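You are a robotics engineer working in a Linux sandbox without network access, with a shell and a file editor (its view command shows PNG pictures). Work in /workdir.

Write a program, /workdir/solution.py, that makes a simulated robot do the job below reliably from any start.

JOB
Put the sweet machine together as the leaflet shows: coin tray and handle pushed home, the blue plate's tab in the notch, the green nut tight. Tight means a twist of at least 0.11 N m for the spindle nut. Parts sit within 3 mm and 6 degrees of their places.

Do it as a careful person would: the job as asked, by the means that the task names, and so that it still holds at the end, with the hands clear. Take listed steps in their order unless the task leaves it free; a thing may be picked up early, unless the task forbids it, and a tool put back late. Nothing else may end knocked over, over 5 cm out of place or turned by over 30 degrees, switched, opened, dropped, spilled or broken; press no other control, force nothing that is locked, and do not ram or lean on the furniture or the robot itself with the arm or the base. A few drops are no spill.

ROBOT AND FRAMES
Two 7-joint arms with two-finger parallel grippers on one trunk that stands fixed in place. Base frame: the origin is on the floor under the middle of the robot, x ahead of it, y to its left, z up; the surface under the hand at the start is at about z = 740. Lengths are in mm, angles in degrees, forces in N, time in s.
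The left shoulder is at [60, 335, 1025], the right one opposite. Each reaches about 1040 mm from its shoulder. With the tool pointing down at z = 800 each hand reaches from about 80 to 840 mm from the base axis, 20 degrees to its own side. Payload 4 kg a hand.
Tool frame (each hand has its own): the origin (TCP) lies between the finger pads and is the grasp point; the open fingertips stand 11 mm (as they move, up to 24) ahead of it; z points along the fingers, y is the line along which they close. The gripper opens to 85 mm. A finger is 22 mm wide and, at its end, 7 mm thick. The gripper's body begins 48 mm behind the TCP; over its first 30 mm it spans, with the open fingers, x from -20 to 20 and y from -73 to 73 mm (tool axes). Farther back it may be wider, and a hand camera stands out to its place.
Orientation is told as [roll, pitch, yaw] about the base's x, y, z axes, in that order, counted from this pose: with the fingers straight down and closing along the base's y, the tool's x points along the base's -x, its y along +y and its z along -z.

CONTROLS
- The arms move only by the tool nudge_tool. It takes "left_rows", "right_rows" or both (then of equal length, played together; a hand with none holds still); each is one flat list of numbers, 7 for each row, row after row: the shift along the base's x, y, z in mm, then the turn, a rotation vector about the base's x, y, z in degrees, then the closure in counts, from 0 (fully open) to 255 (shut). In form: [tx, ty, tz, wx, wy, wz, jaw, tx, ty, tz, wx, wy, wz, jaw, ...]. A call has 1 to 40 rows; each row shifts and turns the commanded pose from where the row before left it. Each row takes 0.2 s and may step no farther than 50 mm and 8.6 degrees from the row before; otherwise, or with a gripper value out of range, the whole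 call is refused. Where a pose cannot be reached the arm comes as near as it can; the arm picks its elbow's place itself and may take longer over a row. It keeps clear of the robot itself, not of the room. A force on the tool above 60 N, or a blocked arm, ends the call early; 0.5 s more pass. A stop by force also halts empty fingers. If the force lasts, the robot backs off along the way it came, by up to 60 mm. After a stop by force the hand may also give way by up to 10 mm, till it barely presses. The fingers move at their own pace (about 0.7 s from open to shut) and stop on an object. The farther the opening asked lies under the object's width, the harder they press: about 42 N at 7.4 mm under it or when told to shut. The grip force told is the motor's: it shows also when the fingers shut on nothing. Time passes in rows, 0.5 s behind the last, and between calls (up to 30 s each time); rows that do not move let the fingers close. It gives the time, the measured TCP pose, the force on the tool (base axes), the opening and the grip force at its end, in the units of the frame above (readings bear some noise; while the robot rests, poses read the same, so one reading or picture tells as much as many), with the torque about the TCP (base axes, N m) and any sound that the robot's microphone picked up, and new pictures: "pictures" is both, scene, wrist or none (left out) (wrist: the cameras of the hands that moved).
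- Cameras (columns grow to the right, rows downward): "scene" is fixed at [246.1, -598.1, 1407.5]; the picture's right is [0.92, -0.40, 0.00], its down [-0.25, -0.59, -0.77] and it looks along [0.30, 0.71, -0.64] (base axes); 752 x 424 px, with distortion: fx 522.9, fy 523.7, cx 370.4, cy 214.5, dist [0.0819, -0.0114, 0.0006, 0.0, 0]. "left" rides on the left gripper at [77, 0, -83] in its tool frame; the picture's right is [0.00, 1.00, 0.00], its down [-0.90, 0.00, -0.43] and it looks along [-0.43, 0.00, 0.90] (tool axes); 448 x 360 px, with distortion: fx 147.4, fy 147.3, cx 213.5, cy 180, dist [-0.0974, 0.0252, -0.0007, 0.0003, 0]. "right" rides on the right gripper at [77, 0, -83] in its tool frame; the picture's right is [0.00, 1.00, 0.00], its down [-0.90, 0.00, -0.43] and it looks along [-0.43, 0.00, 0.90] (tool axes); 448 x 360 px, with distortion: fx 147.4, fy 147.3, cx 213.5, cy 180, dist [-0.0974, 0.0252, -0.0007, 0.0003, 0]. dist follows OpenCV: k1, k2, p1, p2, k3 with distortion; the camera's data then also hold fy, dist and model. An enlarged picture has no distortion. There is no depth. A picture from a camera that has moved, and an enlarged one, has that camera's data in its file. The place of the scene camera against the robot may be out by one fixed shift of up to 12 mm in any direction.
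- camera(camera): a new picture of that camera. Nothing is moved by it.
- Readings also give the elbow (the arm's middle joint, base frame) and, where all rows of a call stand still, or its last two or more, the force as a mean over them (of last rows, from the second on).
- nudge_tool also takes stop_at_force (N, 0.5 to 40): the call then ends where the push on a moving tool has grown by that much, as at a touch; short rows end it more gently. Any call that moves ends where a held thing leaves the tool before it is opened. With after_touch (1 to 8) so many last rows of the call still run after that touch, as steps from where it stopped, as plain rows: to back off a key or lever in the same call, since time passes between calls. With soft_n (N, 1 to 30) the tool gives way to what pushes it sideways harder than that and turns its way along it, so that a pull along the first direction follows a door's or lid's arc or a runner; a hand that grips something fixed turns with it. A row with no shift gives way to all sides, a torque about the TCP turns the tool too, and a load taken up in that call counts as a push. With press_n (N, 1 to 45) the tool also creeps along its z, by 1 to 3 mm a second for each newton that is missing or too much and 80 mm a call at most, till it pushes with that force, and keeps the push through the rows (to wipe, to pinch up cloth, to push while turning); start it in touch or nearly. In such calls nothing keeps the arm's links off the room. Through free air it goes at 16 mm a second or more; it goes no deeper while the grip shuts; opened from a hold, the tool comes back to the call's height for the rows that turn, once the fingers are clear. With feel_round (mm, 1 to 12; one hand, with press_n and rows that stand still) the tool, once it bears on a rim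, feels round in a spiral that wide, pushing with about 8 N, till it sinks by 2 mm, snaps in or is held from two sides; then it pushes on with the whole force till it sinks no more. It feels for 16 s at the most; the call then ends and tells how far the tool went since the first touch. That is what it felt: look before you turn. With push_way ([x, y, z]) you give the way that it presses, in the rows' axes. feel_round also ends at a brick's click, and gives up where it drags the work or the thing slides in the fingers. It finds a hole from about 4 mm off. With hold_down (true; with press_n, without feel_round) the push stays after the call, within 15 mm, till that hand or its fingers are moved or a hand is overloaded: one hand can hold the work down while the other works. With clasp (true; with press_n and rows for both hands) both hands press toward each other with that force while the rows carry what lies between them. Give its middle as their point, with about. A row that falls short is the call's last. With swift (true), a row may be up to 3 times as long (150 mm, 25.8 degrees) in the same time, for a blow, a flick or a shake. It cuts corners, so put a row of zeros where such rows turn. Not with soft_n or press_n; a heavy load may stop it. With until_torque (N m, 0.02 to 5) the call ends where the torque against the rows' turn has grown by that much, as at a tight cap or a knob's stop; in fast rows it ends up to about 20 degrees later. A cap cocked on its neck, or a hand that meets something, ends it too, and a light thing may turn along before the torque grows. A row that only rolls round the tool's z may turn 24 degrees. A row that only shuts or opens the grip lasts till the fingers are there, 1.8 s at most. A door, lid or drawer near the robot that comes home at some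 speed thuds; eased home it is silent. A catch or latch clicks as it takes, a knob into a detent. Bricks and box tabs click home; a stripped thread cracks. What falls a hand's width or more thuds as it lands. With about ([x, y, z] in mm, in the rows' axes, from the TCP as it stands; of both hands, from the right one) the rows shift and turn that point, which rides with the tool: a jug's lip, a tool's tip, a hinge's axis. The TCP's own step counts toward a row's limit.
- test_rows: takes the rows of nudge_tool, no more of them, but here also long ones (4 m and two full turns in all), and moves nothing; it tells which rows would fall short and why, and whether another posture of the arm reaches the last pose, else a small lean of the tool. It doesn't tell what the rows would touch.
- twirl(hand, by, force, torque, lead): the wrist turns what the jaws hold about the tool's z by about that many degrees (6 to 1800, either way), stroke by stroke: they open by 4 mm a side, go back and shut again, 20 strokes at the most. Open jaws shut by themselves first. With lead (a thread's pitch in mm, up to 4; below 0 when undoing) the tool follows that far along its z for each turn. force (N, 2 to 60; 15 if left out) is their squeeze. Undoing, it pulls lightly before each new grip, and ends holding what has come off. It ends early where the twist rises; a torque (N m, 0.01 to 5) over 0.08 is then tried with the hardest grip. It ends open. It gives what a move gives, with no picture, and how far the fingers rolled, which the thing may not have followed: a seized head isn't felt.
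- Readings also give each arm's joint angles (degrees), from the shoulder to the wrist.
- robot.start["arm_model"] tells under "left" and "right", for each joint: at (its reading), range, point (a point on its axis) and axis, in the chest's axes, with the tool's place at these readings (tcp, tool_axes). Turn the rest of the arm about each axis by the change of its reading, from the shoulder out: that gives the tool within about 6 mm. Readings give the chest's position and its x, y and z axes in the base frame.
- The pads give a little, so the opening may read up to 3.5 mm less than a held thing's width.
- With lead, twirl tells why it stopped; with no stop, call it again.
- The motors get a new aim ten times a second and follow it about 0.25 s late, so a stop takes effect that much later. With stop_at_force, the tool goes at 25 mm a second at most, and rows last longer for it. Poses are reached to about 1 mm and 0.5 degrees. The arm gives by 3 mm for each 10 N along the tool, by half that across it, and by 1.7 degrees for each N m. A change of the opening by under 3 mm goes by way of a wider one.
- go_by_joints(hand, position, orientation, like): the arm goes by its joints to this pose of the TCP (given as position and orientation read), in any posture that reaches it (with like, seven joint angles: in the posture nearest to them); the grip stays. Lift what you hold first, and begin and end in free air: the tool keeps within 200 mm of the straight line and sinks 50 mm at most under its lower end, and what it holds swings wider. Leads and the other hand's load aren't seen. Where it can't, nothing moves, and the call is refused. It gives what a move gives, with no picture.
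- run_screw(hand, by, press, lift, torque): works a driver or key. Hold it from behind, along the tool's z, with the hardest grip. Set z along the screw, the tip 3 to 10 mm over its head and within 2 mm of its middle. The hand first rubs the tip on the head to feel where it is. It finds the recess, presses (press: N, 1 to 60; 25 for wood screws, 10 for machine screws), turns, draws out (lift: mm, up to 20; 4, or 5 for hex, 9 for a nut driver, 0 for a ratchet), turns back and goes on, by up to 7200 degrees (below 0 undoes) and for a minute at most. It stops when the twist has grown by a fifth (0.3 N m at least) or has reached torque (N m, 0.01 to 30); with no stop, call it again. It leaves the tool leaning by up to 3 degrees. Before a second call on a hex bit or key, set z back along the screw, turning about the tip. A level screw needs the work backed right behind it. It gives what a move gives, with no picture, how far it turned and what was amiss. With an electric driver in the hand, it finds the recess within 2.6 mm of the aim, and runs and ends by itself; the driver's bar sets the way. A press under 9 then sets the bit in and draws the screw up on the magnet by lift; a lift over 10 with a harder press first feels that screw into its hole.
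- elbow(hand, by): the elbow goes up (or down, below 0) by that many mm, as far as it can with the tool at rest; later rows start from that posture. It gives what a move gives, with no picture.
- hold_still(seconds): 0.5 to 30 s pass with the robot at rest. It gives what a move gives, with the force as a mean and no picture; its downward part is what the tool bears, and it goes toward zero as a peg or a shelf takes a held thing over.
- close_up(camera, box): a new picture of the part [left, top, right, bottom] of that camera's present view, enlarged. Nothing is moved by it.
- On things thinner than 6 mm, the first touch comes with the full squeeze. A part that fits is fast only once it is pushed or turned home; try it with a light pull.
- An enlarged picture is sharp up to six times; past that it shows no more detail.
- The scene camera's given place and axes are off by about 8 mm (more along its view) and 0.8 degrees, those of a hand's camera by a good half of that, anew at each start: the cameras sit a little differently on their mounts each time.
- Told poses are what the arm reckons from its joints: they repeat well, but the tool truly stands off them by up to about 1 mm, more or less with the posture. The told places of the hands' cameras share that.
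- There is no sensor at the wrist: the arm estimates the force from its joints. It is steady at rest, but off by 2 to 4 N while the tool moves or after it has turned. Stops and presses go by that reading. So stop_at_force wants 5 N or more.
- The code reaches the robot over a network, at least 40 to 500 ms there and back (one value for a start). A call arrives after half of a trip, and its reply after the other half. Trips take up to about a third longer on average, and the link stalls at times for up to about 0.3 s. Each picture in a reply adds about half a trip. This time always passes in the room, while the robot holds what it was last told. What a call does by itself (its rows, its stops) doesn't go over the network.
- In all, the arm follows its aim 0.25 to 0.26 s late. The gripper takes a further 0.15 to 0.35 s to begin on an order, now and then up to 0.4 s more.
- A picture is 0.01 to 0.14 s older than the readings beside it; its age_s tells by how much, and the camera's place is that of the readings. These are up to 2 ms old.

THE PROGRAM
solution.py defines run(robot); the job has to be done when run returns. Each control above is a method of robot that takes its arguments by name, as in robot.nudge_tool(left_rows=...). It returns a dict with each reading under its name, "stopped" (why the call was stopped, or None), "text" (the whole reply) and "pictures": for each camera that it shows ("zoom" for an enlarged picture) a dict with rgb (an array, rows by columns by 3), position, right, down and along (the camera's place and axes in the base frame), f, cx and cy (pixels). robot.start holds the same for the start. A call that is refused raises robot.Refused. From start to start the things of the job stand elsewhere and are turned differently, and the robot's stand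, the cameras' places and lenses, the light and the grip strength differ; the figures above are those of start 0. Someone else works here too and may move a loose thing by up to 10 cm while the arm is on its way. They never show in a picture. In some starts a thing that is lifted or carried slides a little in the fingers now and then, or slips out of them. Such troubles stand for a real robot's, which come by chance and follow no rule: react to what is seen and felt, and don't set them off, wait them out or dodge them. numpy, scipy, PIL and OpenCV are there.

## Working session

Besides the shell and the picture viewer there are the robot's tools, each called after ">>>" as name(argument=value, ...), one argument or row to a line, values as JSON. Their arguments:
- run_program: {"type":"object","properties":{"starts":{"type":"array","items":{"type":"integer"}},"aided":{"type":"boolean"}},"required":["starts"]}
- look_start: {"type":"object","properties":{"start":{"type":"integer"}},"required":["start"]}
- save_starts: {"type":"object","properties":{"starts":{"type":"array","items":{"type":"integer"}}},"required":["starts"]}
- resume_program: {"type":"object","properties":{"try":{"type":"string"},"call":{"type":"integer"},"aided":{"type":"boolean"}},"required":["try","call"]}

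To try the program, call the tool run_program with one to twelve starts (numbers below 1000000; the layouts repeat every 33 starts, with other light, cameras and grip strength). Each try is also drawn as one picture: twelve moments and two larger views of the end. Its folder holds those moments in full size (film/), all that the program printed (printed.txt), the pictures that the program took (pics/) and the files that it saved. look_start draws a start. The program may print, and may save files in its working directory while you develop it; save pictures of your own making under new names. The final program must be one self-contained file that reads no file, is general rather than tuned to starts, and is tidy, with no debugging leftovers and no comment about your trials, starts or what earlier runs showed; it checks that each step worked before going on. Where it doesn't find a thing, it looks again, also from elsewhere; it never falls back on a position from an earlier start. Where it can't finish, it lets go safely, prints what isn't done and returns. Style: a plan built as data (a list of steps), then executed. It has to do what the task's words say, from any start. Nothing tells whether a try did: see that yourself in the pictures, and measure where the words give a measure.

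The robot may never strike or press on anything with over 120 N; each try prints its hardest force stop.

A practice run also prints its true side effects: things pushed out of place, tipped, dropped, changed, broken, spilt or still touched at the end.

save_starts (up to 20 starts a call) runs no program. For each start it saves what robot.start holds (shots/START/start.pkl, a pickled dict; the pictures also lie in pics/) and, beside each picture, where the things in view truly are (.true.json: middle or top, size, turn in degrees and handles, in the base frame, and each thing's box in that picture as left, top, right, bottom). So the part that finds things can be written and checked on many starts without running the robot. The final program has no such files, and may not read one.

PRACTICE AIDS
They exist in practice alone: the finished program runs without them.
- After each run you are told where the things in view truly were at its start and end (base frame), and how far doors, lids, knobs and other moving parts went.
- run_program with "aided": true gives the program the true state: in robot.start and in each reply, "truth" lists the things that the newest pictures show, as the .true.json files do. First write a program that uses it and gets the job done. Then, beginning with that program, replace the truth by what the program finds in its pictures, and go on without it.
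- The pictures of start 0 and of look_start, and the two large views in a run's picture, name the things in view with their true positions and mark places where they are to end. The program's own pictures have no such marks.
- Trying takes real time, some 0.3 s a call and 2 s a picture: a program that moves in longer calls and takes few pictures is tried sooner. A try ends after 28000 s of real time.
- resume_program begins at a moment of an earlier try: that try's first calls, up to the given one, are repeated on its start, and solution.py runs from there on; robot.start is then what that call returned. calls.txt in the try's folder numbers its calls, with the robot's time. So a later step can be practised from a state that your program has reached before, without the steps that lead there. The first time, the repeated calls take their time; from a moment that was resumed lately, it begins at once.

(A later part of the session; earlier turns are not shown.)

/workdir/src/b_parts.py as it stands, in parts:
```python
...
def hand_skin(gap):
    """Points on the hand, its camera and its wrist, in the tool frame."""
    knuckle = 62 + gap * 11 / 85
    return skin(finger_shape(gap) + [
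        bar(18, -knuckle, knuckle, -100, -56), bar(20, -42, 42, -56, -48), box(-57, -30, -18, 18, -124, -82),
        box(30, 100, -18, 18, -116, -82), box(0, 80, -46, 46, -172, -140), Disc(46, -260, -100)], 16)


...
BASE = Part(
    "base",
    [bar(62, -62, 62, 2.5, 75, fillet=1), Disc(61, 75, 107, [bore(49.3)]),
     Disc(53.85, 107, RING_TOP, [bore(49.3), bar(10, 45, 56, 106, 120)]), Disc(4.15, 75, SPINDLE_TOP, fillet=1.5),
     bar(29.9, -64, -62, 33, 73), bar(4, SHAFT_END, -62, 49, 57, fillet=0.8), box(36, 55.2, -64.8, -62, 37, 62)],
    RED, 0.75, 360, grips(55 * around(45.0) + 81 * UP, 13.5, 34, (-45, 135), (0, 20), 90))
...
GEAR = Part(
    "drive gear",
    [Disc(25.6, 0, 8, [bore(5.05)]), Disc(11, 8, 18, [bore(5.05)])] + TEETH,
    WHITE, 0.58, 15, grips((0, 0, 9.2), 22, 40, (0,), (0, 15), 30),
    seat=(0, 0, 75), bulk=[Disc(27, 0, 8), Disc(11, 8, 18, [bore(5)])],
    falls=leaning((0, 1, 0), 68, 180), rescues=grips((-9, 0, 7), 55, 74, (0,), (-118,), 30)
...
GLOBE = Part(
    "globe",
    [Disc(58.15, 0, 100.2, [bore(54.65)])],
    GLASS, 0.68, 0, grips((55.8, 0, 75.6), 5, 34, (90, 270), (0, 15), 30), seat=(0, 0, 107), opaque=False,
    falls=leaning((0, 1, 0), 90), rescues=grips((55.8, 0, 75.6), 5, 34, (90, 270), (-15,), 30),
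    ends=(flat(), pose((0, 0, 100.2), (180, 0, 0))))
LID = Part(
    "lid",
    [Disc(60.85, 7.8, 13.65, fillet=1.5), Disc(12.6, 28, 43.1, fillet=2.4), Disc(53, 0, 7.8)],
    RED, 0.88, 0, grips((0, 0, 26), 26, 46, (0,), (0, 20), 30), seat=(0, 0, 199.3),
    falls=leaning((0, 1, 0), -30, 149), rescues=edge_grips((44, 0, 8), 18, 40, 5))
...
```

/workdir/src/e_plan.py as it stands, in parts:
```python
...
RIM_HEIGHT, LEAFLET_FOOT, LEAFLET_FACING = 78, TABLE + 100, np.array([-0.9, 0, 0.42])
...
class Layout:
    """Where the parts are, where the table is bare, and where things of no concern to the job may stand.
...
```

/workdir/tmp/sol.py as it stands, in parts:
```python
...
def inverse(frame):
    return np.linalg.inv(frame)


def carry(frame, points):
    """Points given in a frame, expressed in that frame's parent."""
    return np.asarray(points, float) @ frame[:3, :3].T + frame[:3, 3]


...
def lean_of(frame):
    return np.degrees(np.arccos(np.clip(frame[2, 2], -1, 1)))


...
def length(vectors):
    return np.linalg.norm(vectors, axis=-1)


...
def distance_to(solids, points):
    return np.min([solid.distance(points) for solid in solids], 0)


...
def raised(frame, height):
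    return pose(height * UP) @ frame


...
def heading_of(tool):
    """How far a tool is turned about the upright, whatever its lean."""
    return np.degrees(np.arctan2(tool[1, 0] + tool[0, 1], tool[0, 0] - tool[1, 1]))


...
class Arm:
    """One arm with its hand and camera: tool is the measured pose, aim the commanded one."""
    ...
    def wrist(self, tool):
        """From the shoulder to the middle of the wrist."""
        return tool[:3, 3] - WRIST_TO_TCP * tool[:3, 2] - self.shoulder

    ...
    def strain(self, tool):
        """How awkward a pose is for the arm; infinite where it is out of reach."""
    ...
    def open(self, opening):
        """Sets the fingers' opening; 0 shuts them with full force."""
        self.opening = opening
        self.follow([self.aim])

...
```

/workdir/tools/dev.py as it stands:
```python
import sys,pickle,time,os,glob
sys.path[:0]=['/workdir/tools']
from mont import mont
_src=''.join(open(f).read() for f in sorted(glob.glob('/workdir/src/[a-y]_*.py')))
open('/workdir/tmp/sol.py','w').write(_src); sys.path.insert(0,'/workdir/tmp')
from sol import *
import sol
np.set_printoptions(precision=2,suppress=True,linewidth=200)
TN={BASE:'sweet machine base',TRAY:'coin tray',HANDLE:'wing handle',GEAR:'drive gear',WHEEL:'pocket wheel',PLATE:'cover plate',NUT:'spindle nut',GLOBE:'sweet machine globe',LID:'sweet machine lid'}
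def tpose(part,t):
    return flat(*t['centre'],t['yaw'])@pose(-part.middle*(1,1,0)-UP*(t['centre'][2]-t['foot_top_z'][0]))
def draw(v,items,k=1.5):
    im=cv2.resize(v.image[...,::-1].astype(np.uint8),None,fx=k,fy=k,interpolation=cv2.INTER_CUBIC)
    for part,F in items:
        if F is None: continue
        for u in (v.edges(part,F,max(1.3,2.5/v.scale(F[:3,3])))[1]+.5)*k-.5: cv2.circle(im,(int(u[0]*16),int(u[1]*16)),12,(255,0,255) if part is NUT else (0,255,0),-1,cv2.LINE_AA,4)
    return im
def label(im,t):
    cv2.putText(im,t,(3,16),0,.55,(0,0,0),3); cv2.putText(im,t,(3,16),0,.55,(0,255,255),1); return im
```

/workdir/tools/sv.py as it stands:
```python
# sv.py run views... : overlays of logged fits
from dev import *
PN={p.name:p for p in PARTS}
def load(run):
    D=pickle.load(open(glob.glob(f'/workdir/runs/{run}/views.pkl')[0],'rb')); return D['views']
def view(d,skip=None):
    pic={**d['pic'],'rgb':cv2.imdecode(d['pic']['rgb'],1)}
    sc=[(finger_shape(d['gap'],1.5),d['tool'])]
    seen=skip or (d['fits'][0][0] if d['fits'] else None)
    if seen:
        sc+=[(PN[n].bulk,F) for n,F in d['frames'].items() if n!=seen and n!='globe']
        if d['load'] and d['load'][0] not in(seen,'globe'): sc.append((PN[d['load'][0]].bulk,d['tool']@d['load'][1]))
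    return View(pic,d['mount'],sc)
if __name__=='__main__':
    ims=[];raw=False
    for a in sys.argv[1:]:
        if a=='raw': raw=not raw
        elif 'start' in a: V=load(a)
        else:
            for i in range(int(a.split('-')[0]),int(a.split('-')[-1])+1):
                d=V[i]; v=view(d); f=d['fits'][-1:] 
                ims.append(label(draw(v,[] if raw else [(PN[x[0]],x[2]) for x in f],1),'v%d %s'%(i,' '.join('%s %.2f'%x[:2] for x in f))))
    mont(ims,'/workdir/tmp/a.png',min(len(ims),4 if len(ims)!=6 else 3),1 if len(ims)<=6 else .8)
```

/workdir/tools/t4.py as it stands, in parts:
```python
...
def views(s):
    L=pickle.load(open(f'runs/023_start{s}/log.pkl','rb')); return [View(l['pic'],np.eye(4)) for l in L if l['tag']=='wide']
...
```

>>> run_program(
  starts=[26,59,92,56,58,88,171,175,177,183],
  aided=true,
)

```text
start 26: the program ran to its end; ended at 624 s after 341 calls; force stops 0; side effects: none; picture: runs/077_start26/film.png
truly, at the start (base frame, mm): sweet machine base middle [551.0, -32.0, 813.0], turned -2.0 degrees; coin tray middle [379.0, -60.0, 753.0], turned 170.0 degrees; wing handle middle [352.0, 101.0, 748.0], turned 133.0 degrees; drive gear middle [704.0, -60.0, 749.0], turned 89.0 degrees; pocket wheel middle [479.0, 121.0, 751.0], turned -66.0 degrees; cover plate middle [477.0, -186.0, 747.0], turned -89.0 degrees; sweet machine globe middle [654.0, 144.0, 790.0], turned -59.0 degrees; sweet machine lid middle [653.0, -187.0, 761.0], turned -95.0 degrees; spindle nut middle [455.0, -72.0, 748.0], turned 78.0 degrees; square post middle [540.0, 280.0, 841.0], turned -90.0 degrees; square post middle [620.0, 280.0, 841.0], turned -90.0 degrees; brass thumb nut middle [435.0, 250.0, 748.0],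 turned 90.0 degrees; brass thumb nut middle [400.0, 310.0, 748.0], turned 90.0 degrees; post block middle [580.0, 280.0, 754.0], turned -90.0 degrees; peg hook middle [467.0, 451.0, 769.0], turned -90.0 degrees; peg hook middle [467.0, 517.0, 769.0], turned -90.0 degrees
truly, at the end (base frame, mm): sweet machine base middle [550.0, 2.0, 813.0], turned -67.0 degrees; coin tray middle [529.0, -8.0, 758.0], turned -67.0 degrees; wing handle middle [485.0, -25.0, 793.0], turned -67.0 degrees; drive gear middle [704.0, -60.0, 749.0], turned 89.0 degrees; pocket wheel middle [479.0, 121.0, 751.0], turned -66.0 degrees; cover plate middle [477.0, -186.0, 747.0], turned -89.0 degrees; sweet machine globe middle [654.0, 144.0, 790.0], turned -59.0 degrees; sweet machine lid middle [653.0, -187.0, 761.0], turned -95.0 degrees; spindle nut middle [544.0, -135.0, 748.0], turned 78.0 degrees; peg hook middle [467.0, 517.0, 769.0], turned -90.0 degrees; peg hook middle [467.0, 451.0, 769.0], turned -90.0 degrees; small cooking oil bottle middle [585.0, -435.0, 801.0], turned -16.0 degrees; bottle cap middle [482.0, -500.0, 749.0], turned 90.0 degrees; peg hook middle [467.0, 583.0, 769.0], turned -90.0 degrees; bottle cap middle [494.0, -440.0, 749.0], turned 90.0 degrees; hook rest middle [495.0, 550.0, 754.0], turned -90.0 degrees
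put the drive gear on the spindle: no room to move the drive gear to
put the drive gear on the spindle: no room to move the drive gear to
put the drive gear on the spindle: no room to move the drive gear to
put the drive gear on the spindle: no room to move the drive gear to
put the drive gear on the spindle: no room to move the drive gear to
put the drive gear on the spindle: no room to move the drive gear to
put the drive gear on the spindle: no room to move the drive gear to
put the drive gear on the spindle: no room to move the drive gear to
Not done: put the drive gear on the spindle; put the pocket wheel on the spindle; put the cover plate on, its tab in the notch; put the nut on the spindle; tighten the nut; see that the wing handle is still home; put the globe on; put the lid on; take the hands away
t 624.1 real 789 views 135

start 59: the program ran to its end; ended at 590 s after 334 calls; force stops 0; side effects: none; picture: runs/077_start59/film.png
truly, at the start (base frame, mm): sweet machine base middle [551.0, -32.0, 813.0], turned -2.0 degrees; coin tray middle [379.0, -60.0, 753.0], turned 170.0 degrees; wing handle middle [352.0, 101.0, 748.0], turned 133.0 degrees; drive gear middle [704.0, -59.0, 749.0], turned 89.0 degrees; pocket wheel middle [479.0, 121.0, 751.0], turned -66.0 degrees; cover plate middle [477.0, -185.0, 747.0], turned -89.0 degrees; sweet machine globe middle [654.0, 144.0, 790.0], turned -59.0 degrees; sweet machine lid middle [653.0, -187.0, 761.0], turned -95.0 degrees; spindle nut middle [455.0, -72.0, 748.0], turned 78.0 degrees; square post middle [540.0, 280.0, 841.0], turned -90.0 degrees; square post middle [620.0, 280.0, 841.0], turned -90.0 degrees; small soy sauce bottle middle [585.0, -360.0, 801.0],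 turned 3.0 degrees; brass thumb nut middle [435.0, 250.0, 748.0], turned 90.0 degrees; small fish sauce bottle middle [660.0, -360.0, 801.0], turned 10.0 degrees; post block middle [580.0, 280.0, 754.0], turned -90.0 degrees; bottle cap middle [482.0, -380.0, 749.0], turned 90.0 degrees
truly, at the end (base frame, mm): sweet machine base middle [556.0, 0.0, 813.0], turned -77.0 degrees; coin tray middle [533.0, -5.0, 758.0], turned -77.0 degrees; wing handle middle [487.0, -15.0, 793.0], turned -77.0 degrees; drive gear middle [704.0, -59.0, 749.0], turned 89.0 degrees; pocket wheel middle [479.0, 121.0, 751.0], turned -66.0 degrees; cover plate middle [477.0, -185.0, 747.0], turned -89.0 degrees; sweet machine globe middle [654.0, 144.0, 790.0], turned -59.0 degrees; sweet machine lid middle [653.0, -187.0, 761.0], turned -95.0 degrees; spindle nut middle [545.0, -125.0, 748.0], turned 79.0 degrees; peg hook middle [467.0, 517.0, 769.0], turned -90.0 degrees; peg hook middle [467.0, 451.0, 769.0], turned -90.0 degrees; small cooking oil bottle middle [585.0, -435.0, 801.0], turned -16.0 degrees; bottle cap middle [482.0, -500.0, 749.0], turned 90.0 degrees; peg hook middle [467.0, 583.0, 769.0], turned -90.0 degrees; bottle cap middle [494.0, -440.0, 749.0], turned 90.0 degrees; hook rest middle [495.0, 550.0, 754.0], turned -90.0 degrees
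put the drive gear on the spindle: no room to move the drive gear to
put the drive gear on the spindle: no room to move the drive gear to
put the drive gear on the spindle: no room to move the drive gear to
put the drive gear on the spindle: no room to move the drive gear to
put the drive gear on the spindle: no room to move the drive gear to
put the drive gear on the spindle: no room to move the drive gear to
put the drive gear on the spindle: no room to move the drive gear to
put the drive gear on the spindle: no room to move the drive gear to
Not done: put the drive gear on the spindle; put the pocket wheel on the spindle; put the cover plate on, its tab in the notch; put the nut on the spindle; tighten the nut; see that the wing handle is still home; put the globe on; put the lid on; take the hands away
t 589.7 real 800 views 129

start 92: the program ran to its end; ended at 641 s after 321 calls; force stops 0; side effects: none; picture: runs/077_start92/film.png
truly, at the start (base frame, mm): sweet machine base middle [551.0, -32.0, 813.0], turned -2.0 degrees; coin tray middle [379.0, -60.0, 753.0], turned 170.0 degrees; wing handle middle [352.0, 101.0, 748.0], turned 133.0 degrees; drive gear middle [704.0, -60.0, 749.0], turned 89.0 degrees; pocket wheel middle [479.0, 121.0, 751.0], turned -66.0 degrees; cover plate middle [477.0, -186.0, 747.0], turned -89.0 degrees; sweet machine globe middle [654.0, 144.0, 790.0], turned -59.0 degrees; sweet machine lid middle [653.0, -187.0, 761.0], turned -95.0 degrees; spindle nut middle [455.0, -72.0, 748.0], turned 78.0 degrees; square post middle [540.0, 280.0, 841.0], turned -90.0 degrees; square post middle [620.0, 280.0, 841.0], turned -90.0 degrees; brass thumb nut middle [435.0, 250.0, 748.0], turned 90.0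 degrees; brass thumb nut middle [400.0, 310.0, 748.0], turned 90.0 degrees; post block middle [580.0, 280.0, 754.0], turned -90.0 degrees; peg hook middle [467.0, 451.0, 769.0], turned -90.0 degrees; peg hook middle [467.0, 517.0, 769.0], turned -90.0 degrees
truly, at the end (base frame, mm): sweet machine base middle [557.0, -3.0, 813.0], turned -75.0 degrees; coin tray middle [534.0, -8.0, 758.0], turned -75.0 degrees; wing handle middle [489.0, -21.0, 792.0], turned -75.0 degrees; drive gear middle [704.0, -60.0, 749.0], turned 89.0 degrees; pocket wheel middle [479.0, 121.0, 751.0], turned -66.0 degrees; cover plate middle [477.0, -186.0, 747.0], turned -89.0 degrees; sweet machine globe middle [654.0, 144.0, 790.0], turned -59.0 degrees; sweet machine lid middle [653.0, -187.0, 761.0], turned -95.0 degrees; spindle nut middle [544.0, -136.0, 748.0], turned 78.0 degrees; peg hook middle [467.0, 517.0, 769.0], turned -90.0 degrees; peg hook middle [467.0, 451.0, 769.0], turned -90.0 degrees; small cooking oil bottle middle [585.0, -435.0, 801.0], turned -16.0 degrees; bottle cap middle [482.0, -500.0, 749.0], turned 90.0 degrees; peg hook middle [467.0, 583.0, 769.0], turned -90.0 degrees; bottle cap middle [494.0, -440.0, 749.0], turned 90.0 degrees; hook rest middle [495.0, 550.0, 754.0], turned -90.0 degrees
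put the drive gear on the spindle: no room to move the drive gear to
put the drive gear on the spindle: no room to move the drive gear to
put the drive gear on the spindle: no room to move the drive gear to
put the drive gear on the spindle: no room to move the drive gear to
put the drive gear on the spindle: no room to move the drive gear to
put the drive gear on the spindle: no room to move the drive gear to
put the drive gear on the spindle: no room to move the drive gear to
put the drive gear on the spindle: no room to move the drive gear to
Not done: put the drive gear on the spindle; put the pocket wheel on the spindle; put the cover plate on, its tab in the notch; put the nut on the spindle; tighten the nut; see that the wing handle is still home; put the globe on; put the lid on; take the hands away
t 640.9 real 813 views 121

start 56: the program ran to its end; ended at 710 s after 418 calls; force stops 0; side effects: none; picture: runs/077_start56/film.png
truly, at the start (base frame, mm): sweet machine base middle [678.0, 57.0, 813.0], turned -92.0 degrees; coin tray middle [437.0, -28.0, 753.0], turned -99.0 degrees; wing handle middle [397.0, 195.0, 748.0], turned -99.0 degrees; drive gear middle [541.0, 260.0, 749.0], turned -76.0 degrees; pocket wheel middle [479.0, 157.0, 751.0], turned 178.0 degrees; cover plate middle [512.0, -141.0, 747.0], turned 174.0 degrees; sweet machine globe middle [676.0, 222.0, 790.0], turned -75.0 degrees; sweet machine lid middle [658.0, -96.0, 761.0], turned -88.0 degrees; spindle nut middle [534.0, -1.0, 748.0], turned -166.0 degrees; square post middle [590.0, 380.0, 841.0], turned -90.0 degrees; square post middle [670.0, 380.0, 841.0], turned -90.0 degrees; brass thumb nut middle [485.0, 350.0, 748.0], turned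 90.0 degrees; brass thumb nut middle [450.0, 410.0, 748.0], turned 90.0 degrees; post block middle [630.0, 380.0, 754.0], turned -90.0 degrees; peg hook middle [517.0, 551.0, 769.0], turned -90.0 degrees; small soy sauce bottle middle [635.0, -260.0, 801.0], turned 3.0 degrees
truly, at the end (base frame, mm): sweet machine base middle [678.0, 57.0, 813.0], turned -92.0 degrees; coin tray middle [655.0, 58.0, 758.0], turned -92.0 degrees; wing handle middle [608.0, 59.0, 792.0], turned -92.0 degrees; drive gear middle [688.0, 56.0, 824.0], turned -81.0 degrees; pocket wheel middle [687.0, 56.0, 844.0], turned 179.0 degrees; cover plate middle [706.0, 57.0, 862.0], turned -92.0 degrees; sweet machine globe middle [688.0, 57.0, 897.0], turned -70.0 degrees; sweet machine lid middle [688.0, 57.0, 960.0], turned -88.0 degrees; spindle nut middle [687.0, 57.0, 878.0], turned 179.0 degrees; square post middle [590.0, 380.0, 841.0], turned -90.0 degrees; peg hook middle [517.0, 551.0, 769.0], turned -90.0 degrees; bottle cap middle [544.0, -460.0, 749.0], turned 90.0 degrees; brass thumb nut middle [450.0, 410.0, 748.0], turned 90.0 degrees; bottle cap middle [532.0, -400.0, 749.0], turned 90.0 degrees; peg hook middle [517.0, 617.0, 769.0], turned -90.0 degrees; square post middle [670.0, 380.0, 841.0], turned -90.0 degrees
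put the drive gear on the spindle: the drive gear is not firm in the fingers
The sweet machine is put together.
t 710.2 real 866 views 118

start 58: the program ran to its end; ended at 812 s after 436 calls; force stops 0; side effects: none; picture: runs/077_start58/film.png
truly, at the start (base frame, mm): sweet machine base middle [623.0, -84.0, 813.0], turned -99.0 degrees; coin tray middle [361.0, -231.0, 753.0], turned -123.0 degrees; wing handle middle [376.0, -134.0, 748.0], turned -25.0 degrees; drive gear middle [361.0, 110.0, 749.0], turned -124.0 degrees; pocket wheel middle [506.0, 60.0, 751.0], turned -91.0 degrees; cover plate middle [515.0, -303.0, 747.0], turned -92.0 degrees; sweet machine globe middle [655.0, 101.0, 790.0], turned -2.0 degrees; sweet machine lid middle [674.0, -234.0, 761.0], turned -89.0 degrees; spindle nut middle [463.0, -45.0, 748.0], turned 176.0 degrees; small soy sauce bottle middle [585.0, -410.0, 801.0], turned 3.0 degrees; bottle cap middle [482.0, -430.0, 749.0], turned 90.0 degrees; square post middle [540.0, 230.0, 841.0], turned -90.0 degrees; small fish sauce bottle middle [660.0, -410.0, 801.0], turned 10.0 degrees; small cooking oil bottle middle [585.0, -485.0, 801.0], turned -16.0 degrees; bottle cap middle [494.0, -490.0, 749.0], turned 90.0 degrees; square post middle [620.0, 230.0, 841.0], turned -90.0 degrees
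truly, at the end (base frame, mm): sweet machine base middle [623.0, -84.0, 813.0], turned -99.0 degrees; coin tray middle [600.0, -80.0, 758.0], turned -99.0 degrees; wing handle middle [553.0, -73.0, 792.0], turned -99.0 degrees; drive gear middle [631.0, -85.0, 824.0], turned -135.0 degrees; pocket wheel middle [632.0, -85.0, 844.0], turned -99.0 degrees; cover plate middle [650.0, -88.0, 862.0], turned -100.0 degrees; sweet machine globe middle [631.0, -84.0, 897.0], turned -12.0 degrees; sweet machine lid middle [630.0, -83.0, 960.0], turned -100.0 degrees; spindle nut middle [631.0, -85.0, 878.0], turned 171.0 degrees; peg hook middle [467.0, 467.0, 769.0], turned -90.0 degrees; peg hook middle [467.0, 533.0, 769.0], turned -90.0 degrees; small cooking oil bottle middle [585.0, -485.0, 801.0], turned -16.0 degrees; peg hook middle [467.0, 401.0, 769.0], turned -90.0 degrees; small soy sauce bottle middle [585.0, -410.0, 801.0], turned 3.0 degrees; hook rest middle [495.0, 500.0, 754.0], turned -90.0 degrees; bottle cap middle [494.0, -490.0, 749.0], turned 90.0 degrees
put the lid on: the lid is not firm in the fingers
The sweet machine is put together.
t 811.5 real 888 views 114

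start 88: the program ran to its end; ended at 978 s after 525 calls; force stops 0; side effects: none; picture: runs/077_start88/film.png
truly, at the start (base frame, mm): sweet machine base middle [640.0, 5.0, 813.0], turned -121.0 degrees; coin tray middle [407.0, 16.0, 753.0], turned 157.0 degrees; wing handle middle [430.0, 130.0, 748.0], turned 32.0 degrees; drive gear middle [366.0, 285.0, 749.0], turned -90.0 degrees; pocket wheel middle [461.0, 218.0, 751.0], turned 3.0 degrees; cover plate middle [463.0, -124.0, 747.0], turned 4.0 degrees; sweet machine globe middle [633.0, 199.0, 790.0], turned -91.0 degrees; sweet machine lid middle [604.0, -186.0, 762.0], turned -178.0 degrees; spindle nut middle [502.0, 71.0, 748.0], turned -48.0 degrees; square post middle [540.0, 330.0, 841.0], turned -90.0 degrees; square post middle [620.0, 330.0, 841.0], turned -90.0 degrees; brass thumb nut middle [435.0, 300.0, 748.0], turned 90.0 degrees; brass thumb nut middle [400.0, 360.0, 748.0], turned 90.0 degrees; post block middle [580.0, 330.0, 754.0], turned -90.0 degrees; small soy sauce bottle middle [585.0, -310.0, 801.0], turned 3.0 degrees; peg hook middle [467.0, 501.0, 769.0], turned -90.0 degrees
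truly, at the end (base frame, mm): sweet machine base middle [646.0, 2.0, 813.0], turned -122.0 degrees; coin tray middle [625.0, 14.0, 758.0], turned -121.0 degrees; wing handle middle [585.0, 39.0, 792.0], turned -122.0 degrees; drive gear middle [653.0, -3.0, 824.0], turned -81.0 degrees; pocket wheel middle [653.0, -3.0, 844.0], turned -31.0 degrees; cover plate middle [669.0, -12.0, 862.0], turned -121.0 degrees; sweet machine globe middle [653.0, -2.0, 897.0], turned -89.0 degrees; sweet machine lid middle [653.0, -3.0, 960.0], turned -179.0 degrees; spindle nut middle [653.0, -3.0, 878.0], turned -32.0 degrees; peg hook middle [467.0, 501.0, 769.0], turned -90.0 degrees; square post middle [540.0, 330.0, 841.0], turned -90.0 degrees; peg hook middle [467.0, 567.0, 769.0], turned -90.0 degrees; bottle cap middle [494.0, -510.0, 749.0], turned 90.0 degrees; bottle cap middle [482.0, -450.0, 749.0], turned 90.0 degrees; small cooking oil bottle middle [585.0, -385.0, 801.0], turned -16.0 degrees; bottle cap middle [494.0, -390.0, 749.0], turned 90.0 degrees
push the wing handle home: the wing handle is not firm in the fingers
push the wing handle home: the wing handle does not lie in the fingers as it should
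The sweet machine is put together.
t 978.3 real 1068 views 159

start 171: the program ran to its end; ended at 749 s after 423 calls; force stops 0; side effects: none; picture: runs/077_start171/film.png
truly, at the start (base frame, mm): sweet machine base middle [556.0, -40.0, 813.0], turned 81.0 degrees; coin tray middle [395.0, -100.0, 753.0], turned 145.0 degrees; wing handle middle [435.0, 91.0, 748.0], turned -171.0 degrees; drive gear middle [393.0, 30.0, 749.0], turned -90.0 degrees; pocket wheel middle [454.0, 191.0, 751.0], turned -41.0 degrees; cover plate middle [706.0, 11.0, 747.0], turned -92.0 degrees; sweet machine globe middle [636.0, 158.0, 790.0], turned -61.0 degrees; sweet machine lid middle [640.0, -199.0, 762.0], turned -2.0 degrees; spindle nut middle [331.0, 54.0, 748.0], turned -177.0 degrees; square post middle [540.0, 330.0, 841.0], turned -90.0 degrees; square post middle [620.0, 330.0, 841.0], turned -90.0 degrees; brass thumb nut middle [435.0, 300.0, 748.0], turned 90.0 degrees; brass thumb nut middle [400.0, 360.0, 748.0], turned 90.0 degrees; post block middle [580.0, 330.0, 754.0], turned -90.0 degrees; small soy sauce bottle middle [585.0, -310.0, 801.0], turned 3.0 degrees; peg hook middle [467.0, 501.0, 769.0], turned -90.0 degrees
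truly, at the end (base frame, mm): sweet machine base middle [536.0, -45.0, 813.0], turned -51.0 degrees; coin tray middle [518.0, -59.0, 758.0], turned -51.0 degrees; wing handle middle [481.0, -90.0, 792.0], turned -51.0 degrees; drive gear middle [542.0, -39.0, 824.0], turned -101.0 degrees; pocket wheel middle [543.0, -39.0, 844.0], turned -51.0 degrees; cover plate middle [557.0, -28.0, 862.0], turned -53.0 degrees; sweet machine globe middle [542.0, -39.0, 897.0], turned -56.0 degrees; sweet machine lid middle [543.0, -39.0, 960.0], turned 7.0 degrees; spindle nut middle [542.0, -39.0, 878.0], turned 174.0 degrees; peg hook middle [467.0, 501.0, 769.0], turned -90.0 degrees; square post middle [540.0, 330.0, 841.0], turned -90.0 degrees; peg hook middle [467.0, 567.0, 769.0], turned -90.0 degrees; bottle cap middle [494.0, -510.0, 749.0], turned 90.0 degrees; bottle cap middle [482.0, -450.0, 749.0], turned 90.0 degrees; small cooking oil bottle middle [585.0, -385.0, 801.0], turned -16.0 degrees; bottle cap middle [494.0, -390.0, 749.0], turned 90.0 degrees
The sweet machine is put together.
t 749.0 real 866 views 107

start 175: the program ran to its end; ended at 919 s after 519 calls; force stops 0; side effects: none; picture: runs/077_start175/film.png
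truly, at the start (base frame, mm): sweet machine base middle [666.0, 38.0, 813.0], turned -92.0 degrees; coin tray middle [424.0, -175.0, 753.0], turned -104.0 degrees; wing handle middle [536.0, 10.0, 748.0], turned -107.0 degrees; drive gear middle [494.0, 85.0, 749.0], turned 76.0 degrees; pocket wheel middle [509.0, 219.0, 751.0], turned 2.0 degrees; cover plate middle [573.0, -104.0, 747.0], turned 18.0 degrees; sweet machine globe middle [710.0, 196.0, 790.0], turned -75.0 degrees; sweet machine lid middle [727.0, -129.0, 761.0], turned -86.0 degrees; spindle nut middle [467.0, -32.0, 748.0], turned -27.0 degrees; square post middle [590.0, 330.0, 841.0], turned -90.0 degrees; brass thumb nut middle [485.0, 300.0, 748.0], turned 90.0 degrees; brass thumb nut middle [450.0, 360.0, 748.0], turned 90.0 degrees; square post middle [670.0, 330.0, 841.0], turned -90.0 degrees; peg hook middle [517.0, 501.0, 769.0], turned -90.0 degrees; post block middle [630.0, 330.0, 754.0], turned -90.0 degrees; peg hook middle [517.0, 567.0, 769.0], turned -90.0 degrees
truly, at the end (base frame, mm): sweet machine base middle [666.0, 38.0, 813.0], turned -92.0 degrees; coin tray middle [643.0, 40.0, 758.0], turned -92.0 degrees; wing handle middle [595.0, 41.0, 792.0], turned -92.0 degrees; drive gear middle [675.0, 37.0, 824.0], turned 68.0 degrees; pocket wheel middle [675.0, 37.0, 844.0], turned -2.0 degrees; cover plate middle [693.0, 37.0, 862.0], turned -91.0 degrees; sweet machine globe middle [676.0, 37.0, 897.0], turned -76.0 degrees; sweet machine lid middle [677.0, 37.0, 960.0], turned -56.0 degrees; spindle nut middle [675.0, 37.0, 878.0], turned -47.0 degrees; peg hook middle [517.0, 501.0, 769.0], turned -90.0 degrees; peg hook middle [517.0, 567.0, 769.0], turned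 -90.0 degrees; bottle cap middle [532.0, -450.0, 749.0], turned 90.0 degrees; square post middle [590.0, 330.0, 841.0], turned -90.0 degrees; bottle cap middle [544.0, -510.0, 749.0], turned 90.0 degrees; hook bar middle [422.0, 600.0, 753.0], turned -90.0 degrees; bottle cap middle [544.0, -390.0, 749.0], turned 90.0 degrees
push the coin tray home: the coin tray does not lie in the fingers as it should
The sweet machine is put together.
t 918.5 real 1149 views 141

start 177: the program ran to its end; ended at 806 s after 457 calls; force stops 0; side effects: none; picture: runs/077_start177/film.png
truly, at the start (base frame, mm): sweet machine base middle [691.0, -126.0, 813.0], turned -118.0 degrees; coin tray middle [503.0, -63.0, 753.0], turned 78.0 degrees; wing handle middle [429.0, 25.0, 748.0], turned -103.0 degrees; drive gear middle [417.0, 133.0, 749.0], turned -75.0 degrees; pocket wheel middle [533.0, 72.0, 751.0], turned 40.0 degrees; cover plate middle [467.0, -199.0, 747.0], turned -92.0 degrees; sweet machine globe middle [689.0, 80.0, 790.0], turned -89.0 degrees; sweet machine lid middle [694.0, -303.0, 762.0], turned 85.0 degrees; spindle nut middle [541.0, -160.0, 748.0], turned -41.0 degrees; square post middle [590.0, 230.0, 841.0], turned -90.0 degrees; square post middle [670.0, 230.0, 841.0], turned -90.0 degrees; brass thumb nut middle [485.0, 200.0, 748.0], turned 90.0 degrees; brass thumb nut middle [450.0, 260.0, 748.0], turned 90.0 degrees; post block middle [630.0, 230.0, 754.0], turned -90.0 degrees; peg hook middle [517.0, 401.0, 769.0], turned -90.0 degrees; small soy sauce bottle middle [635.0, -410.0, 801.0], turned 3.0 degrees
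truly, at the end (base frame, mm): sweet machine base middle [691.0, -125.0, 813.0], turned -118.0 degrees; coin tray middle [671.0, -113.0, 758.0], turned -119.0 degrees; wing handle middle [628.0, -92.0, 792.0], turned -118.0 degrees; drive gear middle [699.0, -129.0, 824.0], turned -64.0 degrees; pocket wheel middle [698.0, -129.0, 844.0], turned 62.0 degrees; cover plate middle [715.0, -138.0, 862.0], turned -121.0 degrees; sweet machine globe middle [699.0, -129.0, 897.0], turned -112.0 degrees; sweet machine lid middle [699.0, -129.0, 960.0], turned 86.0 degrees; spindle nut middle [699.0, -130.0, 878.0], turned -28.0 degrees; peg hook middle [517.0, 467.0, 769.0], turned -90.0 degrees; peg hook middle [517.0, 533.0, 769.0], turned -90.0 degrees; hook bar middle [422.0, 500.0, 753.0], turned -90.0 degrees; peg hook middle [517.0, 401.0, 769.0], turned -90.0 degrees; bottle cap middle [544.0, -490.0, 749.0], turned 90.0 degrees; hook rest middle [545.0, 500.0, 754.0], turned -90.0 degrees; bottle cap middle [532.0, -550.0, 749.0], turned 90.0 degrees
push the wing handle home: the wing handle does not lie in the fingers as it should
The sweet machine is put together.
t 806.3 real 920 views 133

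start 183: the program ran to its end; ended at 990 s after 498 calls; force stops 0; side effects: none; picture: runs/077_start183/film.png
truly, at the start (base frame, mm): sweet machine base middle [642.0, -35.0, 813.0], turned -116.0 degrees; coin tray middle [467.0, -62.0, 753.0], turned -176.0 degrees; wing handle middle [461.0, 46.0, 748.0], turned 51.0 degrees; drive gear middle [388.0, 49.0, 749.0], turned -8.0 degrees; pocket wheel middle [503.0, 144.0, 751.0], turned 173.0 degrees; cover plate middle [451.0, -231.0, 747.0], turned 63.0 degrees; sweet machine globe middle [631.0, 134.0, 790.0], turned -89.0 degrees; sweet machine lid middle [591.0, -229.0, 762.0], turned 88.0 degrees; spindle nut middle [379.0, -35.0, 748.0], turned -85.0 degrees; square post middle [540.0, 280.0, 841.0], turned -90.0 degrees; square post middle [620.0, 280.0, 841.0], turned -90.0 degrees; brass thumb nut middle [435.0, 250.0, 748.0], turned 90.0 degrees; post block middle [580.0, 280.0, 754.0], turned -90.0 degrees; brass thumb nut middle [400.0, 310.0, 748.0], turned 90.0 degrees; peg hook middle [467.0, 451.0, 769.0], turned -90.0 degrees; peg hook middle [467.0, 517.0, 769.0], turned -90.0 degrees
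truly, at the end (base frame, mm): sweet machine base middle [642.0, -35.0, 813.0], turned -116.0 degrees; coin tray middle [622.0, -23.0, 758.0], turned -116.0 degrees; wing handle middle [578.0, -4.0, 792.0], turned -116.0 degrees; drive gear middle [650.0, -40.0, 824.0], turned -2.0 degrees; pocket wheel middle [650.0, -40.0, 844.0], turned -117.0 degrees; cover plate middle [667.0, -47.0, 862.0], turned -117.0 degrees; sweet machine globe middle [649.0, -40.0, 897.0], turned -85.0 degrees; sweet machine lid middle [649.0, -40.0, 960.0], turned 90.0 degrees; spindle nut middle [650.0, -39.0, 878.0], turned -72.0 degrees; peg hook middle [467.0, 517.0, 769.0], turned -90.0 degrees; peg hook middle [467.0, 451.0, 769.0], turned -90.0 degrees; small cooking oil bottle middle [585.0, -435.0, 801.0], turned -16.0 degrees; bottle cap middle [482.0, -500.0, 749.0], turned 90.0 degrees; peg hook middle [467.0, 583.0, 769.0], turned -90.0 degrees; bottle cap middle [494.0, -440.0, 749.0], turned 90.0 degrees; hook rest middle [495.0, 550.0, 754.0], turned -90.0 degrees
The sweet machine is put together.
t 989.5 real 1041 views 108
```

```bash
cd /workdir; grep PLINTH runs/077_*/trace.txt | awk '{print $1,$NF}' | tr '\n' ' '; sed -n 1,86p src/b_parts.py; sed -n 100,170p src/b_parts.py
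```

```text
runs/077_start171/trace.txt: 744.0 runs/077_start171/trace.txt: 748.0 runs/077_start175/trace.txt: 792.0 runs/077_start175/trace.txt: 796.0 runs/077_start177/trace.txt: 788.0 runs/077_start177/trace.txt: 796.0 runs/077_start183/trace.txt: 744.0 runs/077_start183/trace.txt: 748.0 runs/077_start26/trace.txt: 744.0 runs/077_start26/trace.txt: 748.0 runs/077_start56/trace.txt: 792.0 runs/077_start56/trace.txt: 796.0 runs/077_start58/trace.txt: 744.0 runs/077_start58/trace.txt: 744.0 runs/077_start59/trace.txt: 740.0 runs/077_start59/trace.txt: 748.0 runs/077_start88/trace.txt: 748.0 runs/077_start88/trace.txt: 748.0 runs/077_start92/trace.txt: 752.0 runs/077_start92/trace.txt: 748.0 # ---------------------------------------------------------------- the hand and the parts

TABLE = 740.0


def fingertip(gap):
    """How far the fingertips stand ahead of the TCP at this opening."""
    return np.sqrt(57.15 ** 2 - (gap / 2 - 5.7) ** 2) - 32.7


def finger_shape(gap, margin=0.0):
    tip = fingertip(gap) + margin
    links = ((11, 6.5, -37.5, 0), (7, 12, -44, -7), (14, 33, -56, -44))
    return [bar(half + margin, *sorted(side * (gap / 2 + np.array([-margin, thick + margin]))), tip + back, tip + front)
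            for side in (-1, 1) for half, thick, back, front in links]


@lru_cache(maxsize=None)
def hand_skin(gap):
    """Points on the hand, its camera and its wrist, in the tool frame."""
    knuckle = 62 + gap * 11 / 85
    return skin(finger_shape(gap) + [
        bar(18, -knuckle, knuckle, -100, -56), bar(20, -42, 42, -56, -48), box(-57, -30, -18, 18, -124, -82),
        box(30, 100, -18, 18, -116, -82), box(0, 80, -46, 46, -172, -140), Disc(46, -260, -100)], 16)


def pointing(position=(0, 0, 0), heading=0.0, tilt=0.0):
    """A tool pose: the camera stands out toward the heading, and the fingers lean that way by tilt."""
    return flat(*position, heading) @ pose(turn=(0, -tilt, 0)) @ pose(turn=(180, 0, 0))


# Tool is where the fingers shut and hold is where they then are, both in the part's frame.
Grip = namedtuple("Grip", "tool hold pivot width opening cost")


def grips(tip, width, opening, headings, tilts, period=360):
    """Tool poses in a part's frame with the fingertips at tip; the first tilt is liked best."""
    def grip(spin, heading, tilt):
        rise = 0.12 * abs(tilt) if abs(tilt) <= 90 else 0
        tool = flat(yaw=spin) @ pointing(tip + rise * UP, heading, tilt) @ flat(z=-fingertip(width))
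        return Grip(tool, tool, flat(yaw=spin) @ flat(*tip, heading), width, opening, min(abs(tilt - tilts[0]) / 20, 1))

    return list(starmap(grip, product(range(0, 360, period), headings, tilts)))


def edge_grips(tip, width, opening, slant):
    """Grips with one finger under the edge of an upturned disc, which swings into line with the fingers."""
    def tool(spin, heading, lean):
        return flat(yaw=spin) @ pose(tip, (0, lean, 0)) @ pointing(heading=heading) @ flat(z=-fingertip(width))

    return [Grip(tool(spin, heading, 90 + slant), tool(spin, heading, 90), None, width, opening, 0)
            for spin, heading in product(range(15, 360, 30), (90, 270))]


def leaning(axis, *leans):
    return [pose(turn=lean * np.array(axis)) for lean in leans]


class Part:
    """A shape standing on z = 0, its colour, how it is held and where it sits in the base's frame.

    Clarity is the share of its edges that a picture shows as a rule.
    The shape repeats every period degrees about z; with a period of 0 it is round.
    Lookalikes are the shifts and turns after which it shows much the same edges.
    Falls are the turns by which it may come to lie otherwise.
    Rescues are further grips, to stand it up again or to draw it out of a tight corner.
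    Ends are the ways up in which it is the same.
    """

    def __init__(self, name, shape, colour, clarity, period, holds, seat=(0, 0, 0), bulk=None, opaque=True,
                 lookalikes=(), falls=(), rescues=(), ends=(flat(),)):
        self.name, self.shape, self.colour, self.clarity, self.period = name, shape, colour, clarity, period
        self.grips, self.rescues, self.seat = holds, list(rescues), pose(seat)
        self.bulk, self.opaque = bulk or shape, opaque
        self.lookalikes, self.ends, self.skin = lookalikes, ends, skin(self.bulk, 10)
        self.middle = (self.skin.min(0) + self.skin.max(0)) / 2
        self.radius = length((self.skin - self.middle)[:, :2]).max()
        self.size = length(self.skin - self.middle).max()
        self.rests = [flat(*-self.middle[:2])] + [self.resting(turn) for turn in falls]
        self.perches = [self.resting(pose(turn=lean * around(way)) @ rest)
                        for rest, lean, way in product(self.rests, (10, 25), np.arange(0.0, 360, 60))]

    def resting(self, turn):
        """The pose in which the part, turned so, touches z = 0 with its middle over the origin."""
        return flat(*-carry(turn, self.middle)[:2], -carry(turn, self.skin)[:, 2].min()) @ turn

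TEETH = [Block(carry(flat(yaw=spin), [(24, -3.06, 0), (28.1, -0.96, 0), (28.1, 0.96, 0), (24, 3.06, 0)]), 0, 8)
         for spin in range(0, 360, 15)]
POCKETS = [bore(10.8, centre) for centre in 31 * around(np.arange(0.0, 360, 90))]
SPINDLE_TOP, RING_TOP, SHAFT_END, KNOB_TOP = 145.0, 119.0, -80.0, (0, 0, 43.2)

BASE = Part(
    "base",
    [bar(62, -62, 62, 2.5, 75, fillet=1), Disc(61, 75, 107, [bore(49.3)]),
     Disc(53.85, 107, RING_TOP, [bore(49.3), bar(10, 45, 56, 106, 120)]), Disc(4.15, 75, SPINDLE_TOP, fillet=1.5),
     bar(29.9, -64, -62, 33, 73), bar(4, SHAFT_END, -62, 49, 57, fillet=0.8), box(36, 55.2, -64.8, -62, 37, 62)],
    RED, 0.75, 360, grips(55 * around(45.0) + 81 * UP, 13.5, 34, (-45, 135), (0, 20), 90))
TRAY = Part(
    "coin tray",
    [bar(29.2, -29.8, 49.6, 1.1, 21, [bar(26.9, -27.5, 47.3, 3, 30)], 1.2),
     bar(33.9, -33.3, -30.4, 0, 26, fillet=0.8), bar(4.85, -50, -33.3, 1, 20, fillet=1.5)],
    BLACK, 0.62, 360,
    grips((0, -43.3, 4), 10, 32, (90,), (38,)) + grips((0, -48.5, 3), 10, 32, (90, 270), (0,))
    + grips((0, 8, 6), 58, 78, (90, 270), (0,)),
    seat=(0, -31.6, 5.3),
    rescues=grips((0, -48.5, 3), 10, 32, (90,), (20,)) + grips((0, 8, 6), 58, 78, (90, 270), (20, 40)),
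    lookalikes=[way_round @ flat(x, y, 0, yaw) for way_round in (flat(), flat(y=18, yaw=180))
                for x, y, yaw in 2.4 * np.vstack([np.zeros(3), np.eye(3), -np.eye(3)])])
HANDLE = Part(
    "wing handle",
    [bar(22, -14.15, -1.45, 0.25, 15.7, fillet=4.3), bar(7.92, -1.5, 14, 0.15, 15.85)],
    CHROME, 0.55, 360,
    grips((0, -4.7, 1.9), 44, 62, (90,), (18, 30)) + grips((0, -7, 2.5), 44, 62, (90, 270), (0, 20, -20))
    + grips((0, 0, 2.5), 28, 44, (0, 180), (0, 20, -20)),
    seat=(0, -79.7, 45),
    rescues=grips((0, -7, 2.5), 44, 56, (90, 270), (20, 40)) + grips((0, 0, 2.5), 28, 40, (0, 180), (20, 40)))
GEAR = Part(
    "drive gear",
    [Disc(25.6, 0, 8, [bore(5.05)]), Disc(11, 8, 18, [bore(5.05)])] + TEETH,
    WHITE, 0.58, 15, grips((0, 0, 9.2), 22, 40, (0,), (0, 15), 30),
    seat=(0, 0, 75), bulk=[Disc(27, 0, 8), Disc(11, 8, 18, [bore(5)])],
    falls=leaning((0, 1, 0), 68, 180), rescues=grips((-9, 0, 7), 55, 74, (0,), (-118,), 30)
    + grips((4, 0, 9.8), 22, 40, (0,), (35,), 30))
WHEEL = Part(
    "pocket wheel",
    [Disc(47, 0, 10, [bore(5.03)] + POCKETS), Disc(12, 10, 22, [bore(5.03)])],
    YELLOW, 0.85, 90, grips((0, 0, 11.3), 24, 42, (0,), (0, 20), 30), seat=(0, 0, 93),
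    falls=leaning((0, 1, 0), -30, 180), rescues=edge_grips((32, 0, 3), 12, 28, 32))
PLATE = Part(
    "cover plate",
    [Block(47 * around(np.linspace(12.66, 167.34, 21)), 0, 3), bar(7.75, 40, 53, 0, 3),
     Disc(16, 0, 3, [bore(5)]), Disc(11, 3, 15, [bore(5)])],
    BLUE, 0.85, 360, grips((0, 0, 4.2), 22, 40, (0,), (0, 20), 30), seat=(0, 0, 115),
    falls=leaning((1, 0, 0), -50, -164), rescues=grips((0, 4, 2), 32, 48, (270,), (-105,))
    + grips((0, -4, 7), 32, 46, (90, 270), (180, 165, -165)))
NUT = Part(
    "spindle nut",
    [Block(15 * around(np.arange(0.0, 360, 45)), 3.6, 16, [bore(4.3)]), Disc(8, 0, 3.6, [bore(4.3)])],
    GREEN, 0.78, 45, grips((0, 0, 3.1), 28, 44, (22.5,), (0, 20), 45), seat=(0, 0, 130),
    falls=[turn @ flat(yaw=22.5) for turn in leaning((0, 1, 0), 90, 180)],
    rescues=grips((0, 0, 3.1), 28, 44, (22.5,), (60, 40, -30, 90, -90), 45)
    + grips((0, 0, 9.3), 28, 44, (22.5,), (150,), 45) + grips((0, 0, 5.7), 28, 44, (22.5,), (-120,), 45))
GLOBE = Part(
    "globe",
    [Disc(58.15, 0, 100.2, [bore(54.65)])],
    GLASS, 0.68, 0, grips((55.8, 0, 75.6), 5, 34, (90, 270), (0, 15), 30), seat=(0, 0, 107), opaque=False,
    falls=leaning((0, 1, 0), 90), rescues=grips((55.8, 0, 75.6), 5, 34, (90, 270), (-15,), 30),
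    ends=(flat(), pose((0, 0, 100.2), (180, 0, 0))))
LID = Part(
    "lid",
    [Disc(60.85, 7.8, 13.65, fillet=1.5), Disc(12.6, 28, 43.1, fillet=2.4), Disc(53, 0, 7.8)],
    RED, 0.88, 0, grips((0, 0, 26), 26, 46, (0,), (0, 20), 30), seat=(0, 0, 199.3),
    falls=leaning((0, 1, 0), -30, 149), rescues=edge_grips((44, 0, 8), 18, 40, 5))
PARTS = (BASE, LID, GLOBE, WHEEL, PLATE, GEAR, TRAY, NUT, HANDLE)
```

```bash
cd /workdir/tools; cat lay.py | head -30; cat state.py | head -30
```

```text
import json,glob,pickle,numpy as np
names=['sweet machine base','coin tray','wing handle','drive gear','pocket wheel','cover plate','spindle nut','sweet machine globe','sweet machine lid']
def truth(s):
    T={}
    for c in('left','right','scene'):
        for t in json.load(open(f'shots/{s}/pics/000_{c}.true.json'))['things']:
            T[t['name']]=t
    return T
if __name__=='__main__':
  for s in range(20):
    T=truth(s)
    print(s,' | '.join('%s %d,%d %d'%(n.split()[-1],*T[n]['centre'][:2],T[n]['yaw']) for n in names), T[names[0]]['foot_top_z'])
  for s in range(20):
    T=truth(s)
    st=pickle.load(open(f'shots/{s}/start.pkl','rb'))
    print(s,st['left_position'],st['right_position'],st['chest position'],[ (k,v['position'],v['f'],v['rgb'].shape) for k,v in st['pictures'].items() if k=='scene'], st['pictures']['left']['f'], {tuple(T[n]['size']) for n in names}=={tuple(truth(0)[n]['size']) for n in names})
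# state.py RUN "part name": code that restores the job as it was before that part was taken; the call number goes to stderr
from sv import *
import re
run,name=sys.argv[1:3]; V=load(run)
l=[l for l in open(f'/workdir/runs/{run}/trace.txt') if '> fit_part '+name in l or (name=='lid' and '> take lid' in l)][0]; t=float(l.split()[0]); print('call',l.split()[2],'t',t,file=sys.stderr)
d=[d for d in V if d['t']>t+.1][0]; first=[e for e in V if len(e['frames'])==9][0]
order=['coin tray','wing handle','drive gear','pocket wheel','cover plate','spindle nut','globe','lid']
L=lambda D:{k:np.round(v,6).tolist() for k,v in D.items()}
print(f'''
def _restore(robot):
    job=Assembly(robot); PN={{p.name:p for p in PARTS}}
    job.frames.update({{PN[k]:np.array(v) for k,v in {L(d['frames'])}.items()}})
    job.layout.work_area=cover(np.vstack([carry(np.array(v),PN[k].skin) for k,v in {L(first['frames'])}.items()]+[a.shoulder for a in job.arms.values()]))
    for k,v in {L({e['side']:e['mount'] for e in V})}.items(): job.arms[k].mount=np.array(v)
    job.calibrated=list(job.arms.values()); job.fitted=[PN[k] for k in {[k for k in order[:order.index(name)] if d['frames'].get(k,np.eye(4)*0)[2,3]>743]}]
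    job.kept_free=np.zeros_like(job.kept_free); job.survey()
    return job
''')
```

```bash
cd /workdir/tools; cat > mock.py <<'E'
from sv import *
sol._log=lambda *a:None; sol._f=lambda *a:''
class R: start=pickle.load(open('/workdir/shots/0/start.pkl','rb'))
def layout(frames,far):
    L=Layout([Arm(R,s) for s in ('right','left')]); L.doubt=0; L.far_side=far
    L.frames.update(frames); L.strange_depth[:]=0; L.strange[:]=False
    return L
E
cat > /tmp/w.py <<'E'
from mock import *
D=pickle.load(open('/workdir/runs/077_start26/views.pkl','rb'))
L=layout({PN[n]:F for n,F in D['views'][-1]['frames'].items()},748)
L.bare_depth,L.strange_depth,L.strange=D['maps']
F=L.frames[GEAR]
for arm in L.arms:
  for g in GEAR.grips+GEAR.rescues[12:]:
    t=F@g.tool; s=max(arm.strain(t),arm.strain(raised(t,25)))
    P=carry(t,hand_skin(g.opening))
    f=P-(748,0,LEAFLET_FOOT); pl=np.maximum(-f[:,0],f@LEAFLET_FACING).min()
    c={p.name[:4]:round(distance_to(p.bulk,carry(inverse(L.frames[p]),P)).min()) for p in (BASE,LID,GLOBE)}
    if length(arm.wrist(t))<735: print(arm.side,'h%.0f t%.0f'%(heading_of(t),180-lean_of(t)),'d%.0f strain %.1f'%(length(arm.wrist(t)),s),'plinth %.0f'%pl,c)
E
PYTHONPATH=.:$PYTHONPATH python3 /tmp/w.py | cut -c1-200 | head -60
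```

```text
right h4 t0 d701 strain 0.6 plinth -43 {'base': 41, 'lid': 45, 'glob': 82}
right h4 t15 d619 strain 0.0 plinth -5 {'base': 17, 'lid': 42, 'glob': 81}
right h34 t0 d701 strain 0.6 plinth -36 {'base': 22, 'lid': 49, 'glob': 82}
right h34 t15 d616 strain 0.0 plinth -3 {'base': 9, 'lid': 44, 'glob': 92}
right h64 t0 d701 strain 0.6 plinth -23 {'base': 16, 'lid': 65, 'glob': 72}
right h64 t15 d638 strain 0.0 plinth -13 {'base': 20, 'lid': 56, 'glob': 89}
right h94 t0 d701 strain 0.7 plinth -23 {'base': 22, 'lid': 56, 'glob': 49}
right h94 t15 d677 strain 0.2 plinth -24 {'base': 36, 'lid': 45, 'glob': 80}
right h124 t0 d701 strain 0.9 plinth -20 {'base': 14, 'lid': 47, 'glob': 53}
right h124 t15 d722 strain inf plinth -31 {'base': 33, 'lid': 43, 'glob': 80}
right h154 t0 d701 strain 1.3 plinth -6 {'base': 6, 'lid': 44, 'glob': 73}
right h-176 t0 d701 strain inf plinth -5 {'base': 10, 'lid': 45, 'glob': 82}
right h-146 t0 d701 strain inf plinth -7 {'base': 22, 'lid': 49, 'glob': 82}
right h-116 t0 d701 strain 1.5 plinth -23 {'base': 16, 'lid': 65, 'glob': 97}
right h-86 t0 d701 strain 1.0 plinth -23 {'base': 22, 'lid': 56, 'glob': 92}
right h-86 t15 d733 strain inf plinth -21 {'base': 9, 'lid': 57, 'glob': 56}
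right h-56 t0 d701 strain 0.7 plinth -20 {'base': 42, 'lid': 47, 'glob': 91}
right h-56 t15 d689 strain 0.5 plinth -8 {'base': 21, 'lid': 49, 'glob': 58}
right h-26 t0 d701 strain 0.6 plinth -40 {'base': 42, 'lid': 44, 'glob': 90}
right h-26 t15 d647 strain 0.0 plinth -5 {'base': 12, 'lid': 44, 'glob': 68}
right h4 t35 d525 strain 0.2 plinth 32 {'base': -2, 'lid': 33, 'glob': 81}
right h34 t35 d516 strain 0.6 plinth 21 {'base': -1, 'lid': 35, 'glob': 105}
right h64 t35 d570 strain 0.0 plinth -3 {'base': 23, 'lid': 34, 'glob': 120}
right h94 t35 d662 strain 0.1 plinth -26 {'base': 44, 'lid': 37, 'glob': 124}
right h-56 t35 d688 strain 0.5 plinth 5 {'base': -2, 'lid': 49, 'glob': 30}
right h-26 t35 d593 strain 0.0 plinth 23 {'base': -7, 'lid': 40, 'glob': 49}
left h4 t15 d688 strain 0.4 plinth -5 {'base': 17, 'lid': 42, 'glob': 81}
left h34 t15 d724 strain inf plinth -3 {'base': 9, 'lid': 44, 'glob': 92}
left h-86 t15 d709 strain 0.8 plinth -21 {'base': 9, 'lid': 57, 'glob': 56}
left h-56 t15 d678 strain 0.2 plinth -8 {'base': 21, 'lid': 49, 'glob': 58}
left h-26 t15 d670 strain 0.0 plinth -5 {'base': 12, 'lid': 44, 'glob': 68}
left h4 t35 d612 strain 0.0 plinth 32 {'base': -2, 'lid': 33, 'glob': 81}
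left h34 t35 d698 strain 0.6 plinth 21 {'base': -1, 'lid': 35, 'glob': 105}
left h-86 t35 d662 strain 0.0 plinth -19 {'base': 0, 'lid': 56, 'glob': 22}
left h-56 t35 d588 strain 0.0 plinth 5 {'base': -2, 'lid': 49, 'glob': 30}
left h-26 t35 d568 strain 0.5 plinth 23 {'base': -7, 'lid': 40, 'glob': 49}
```

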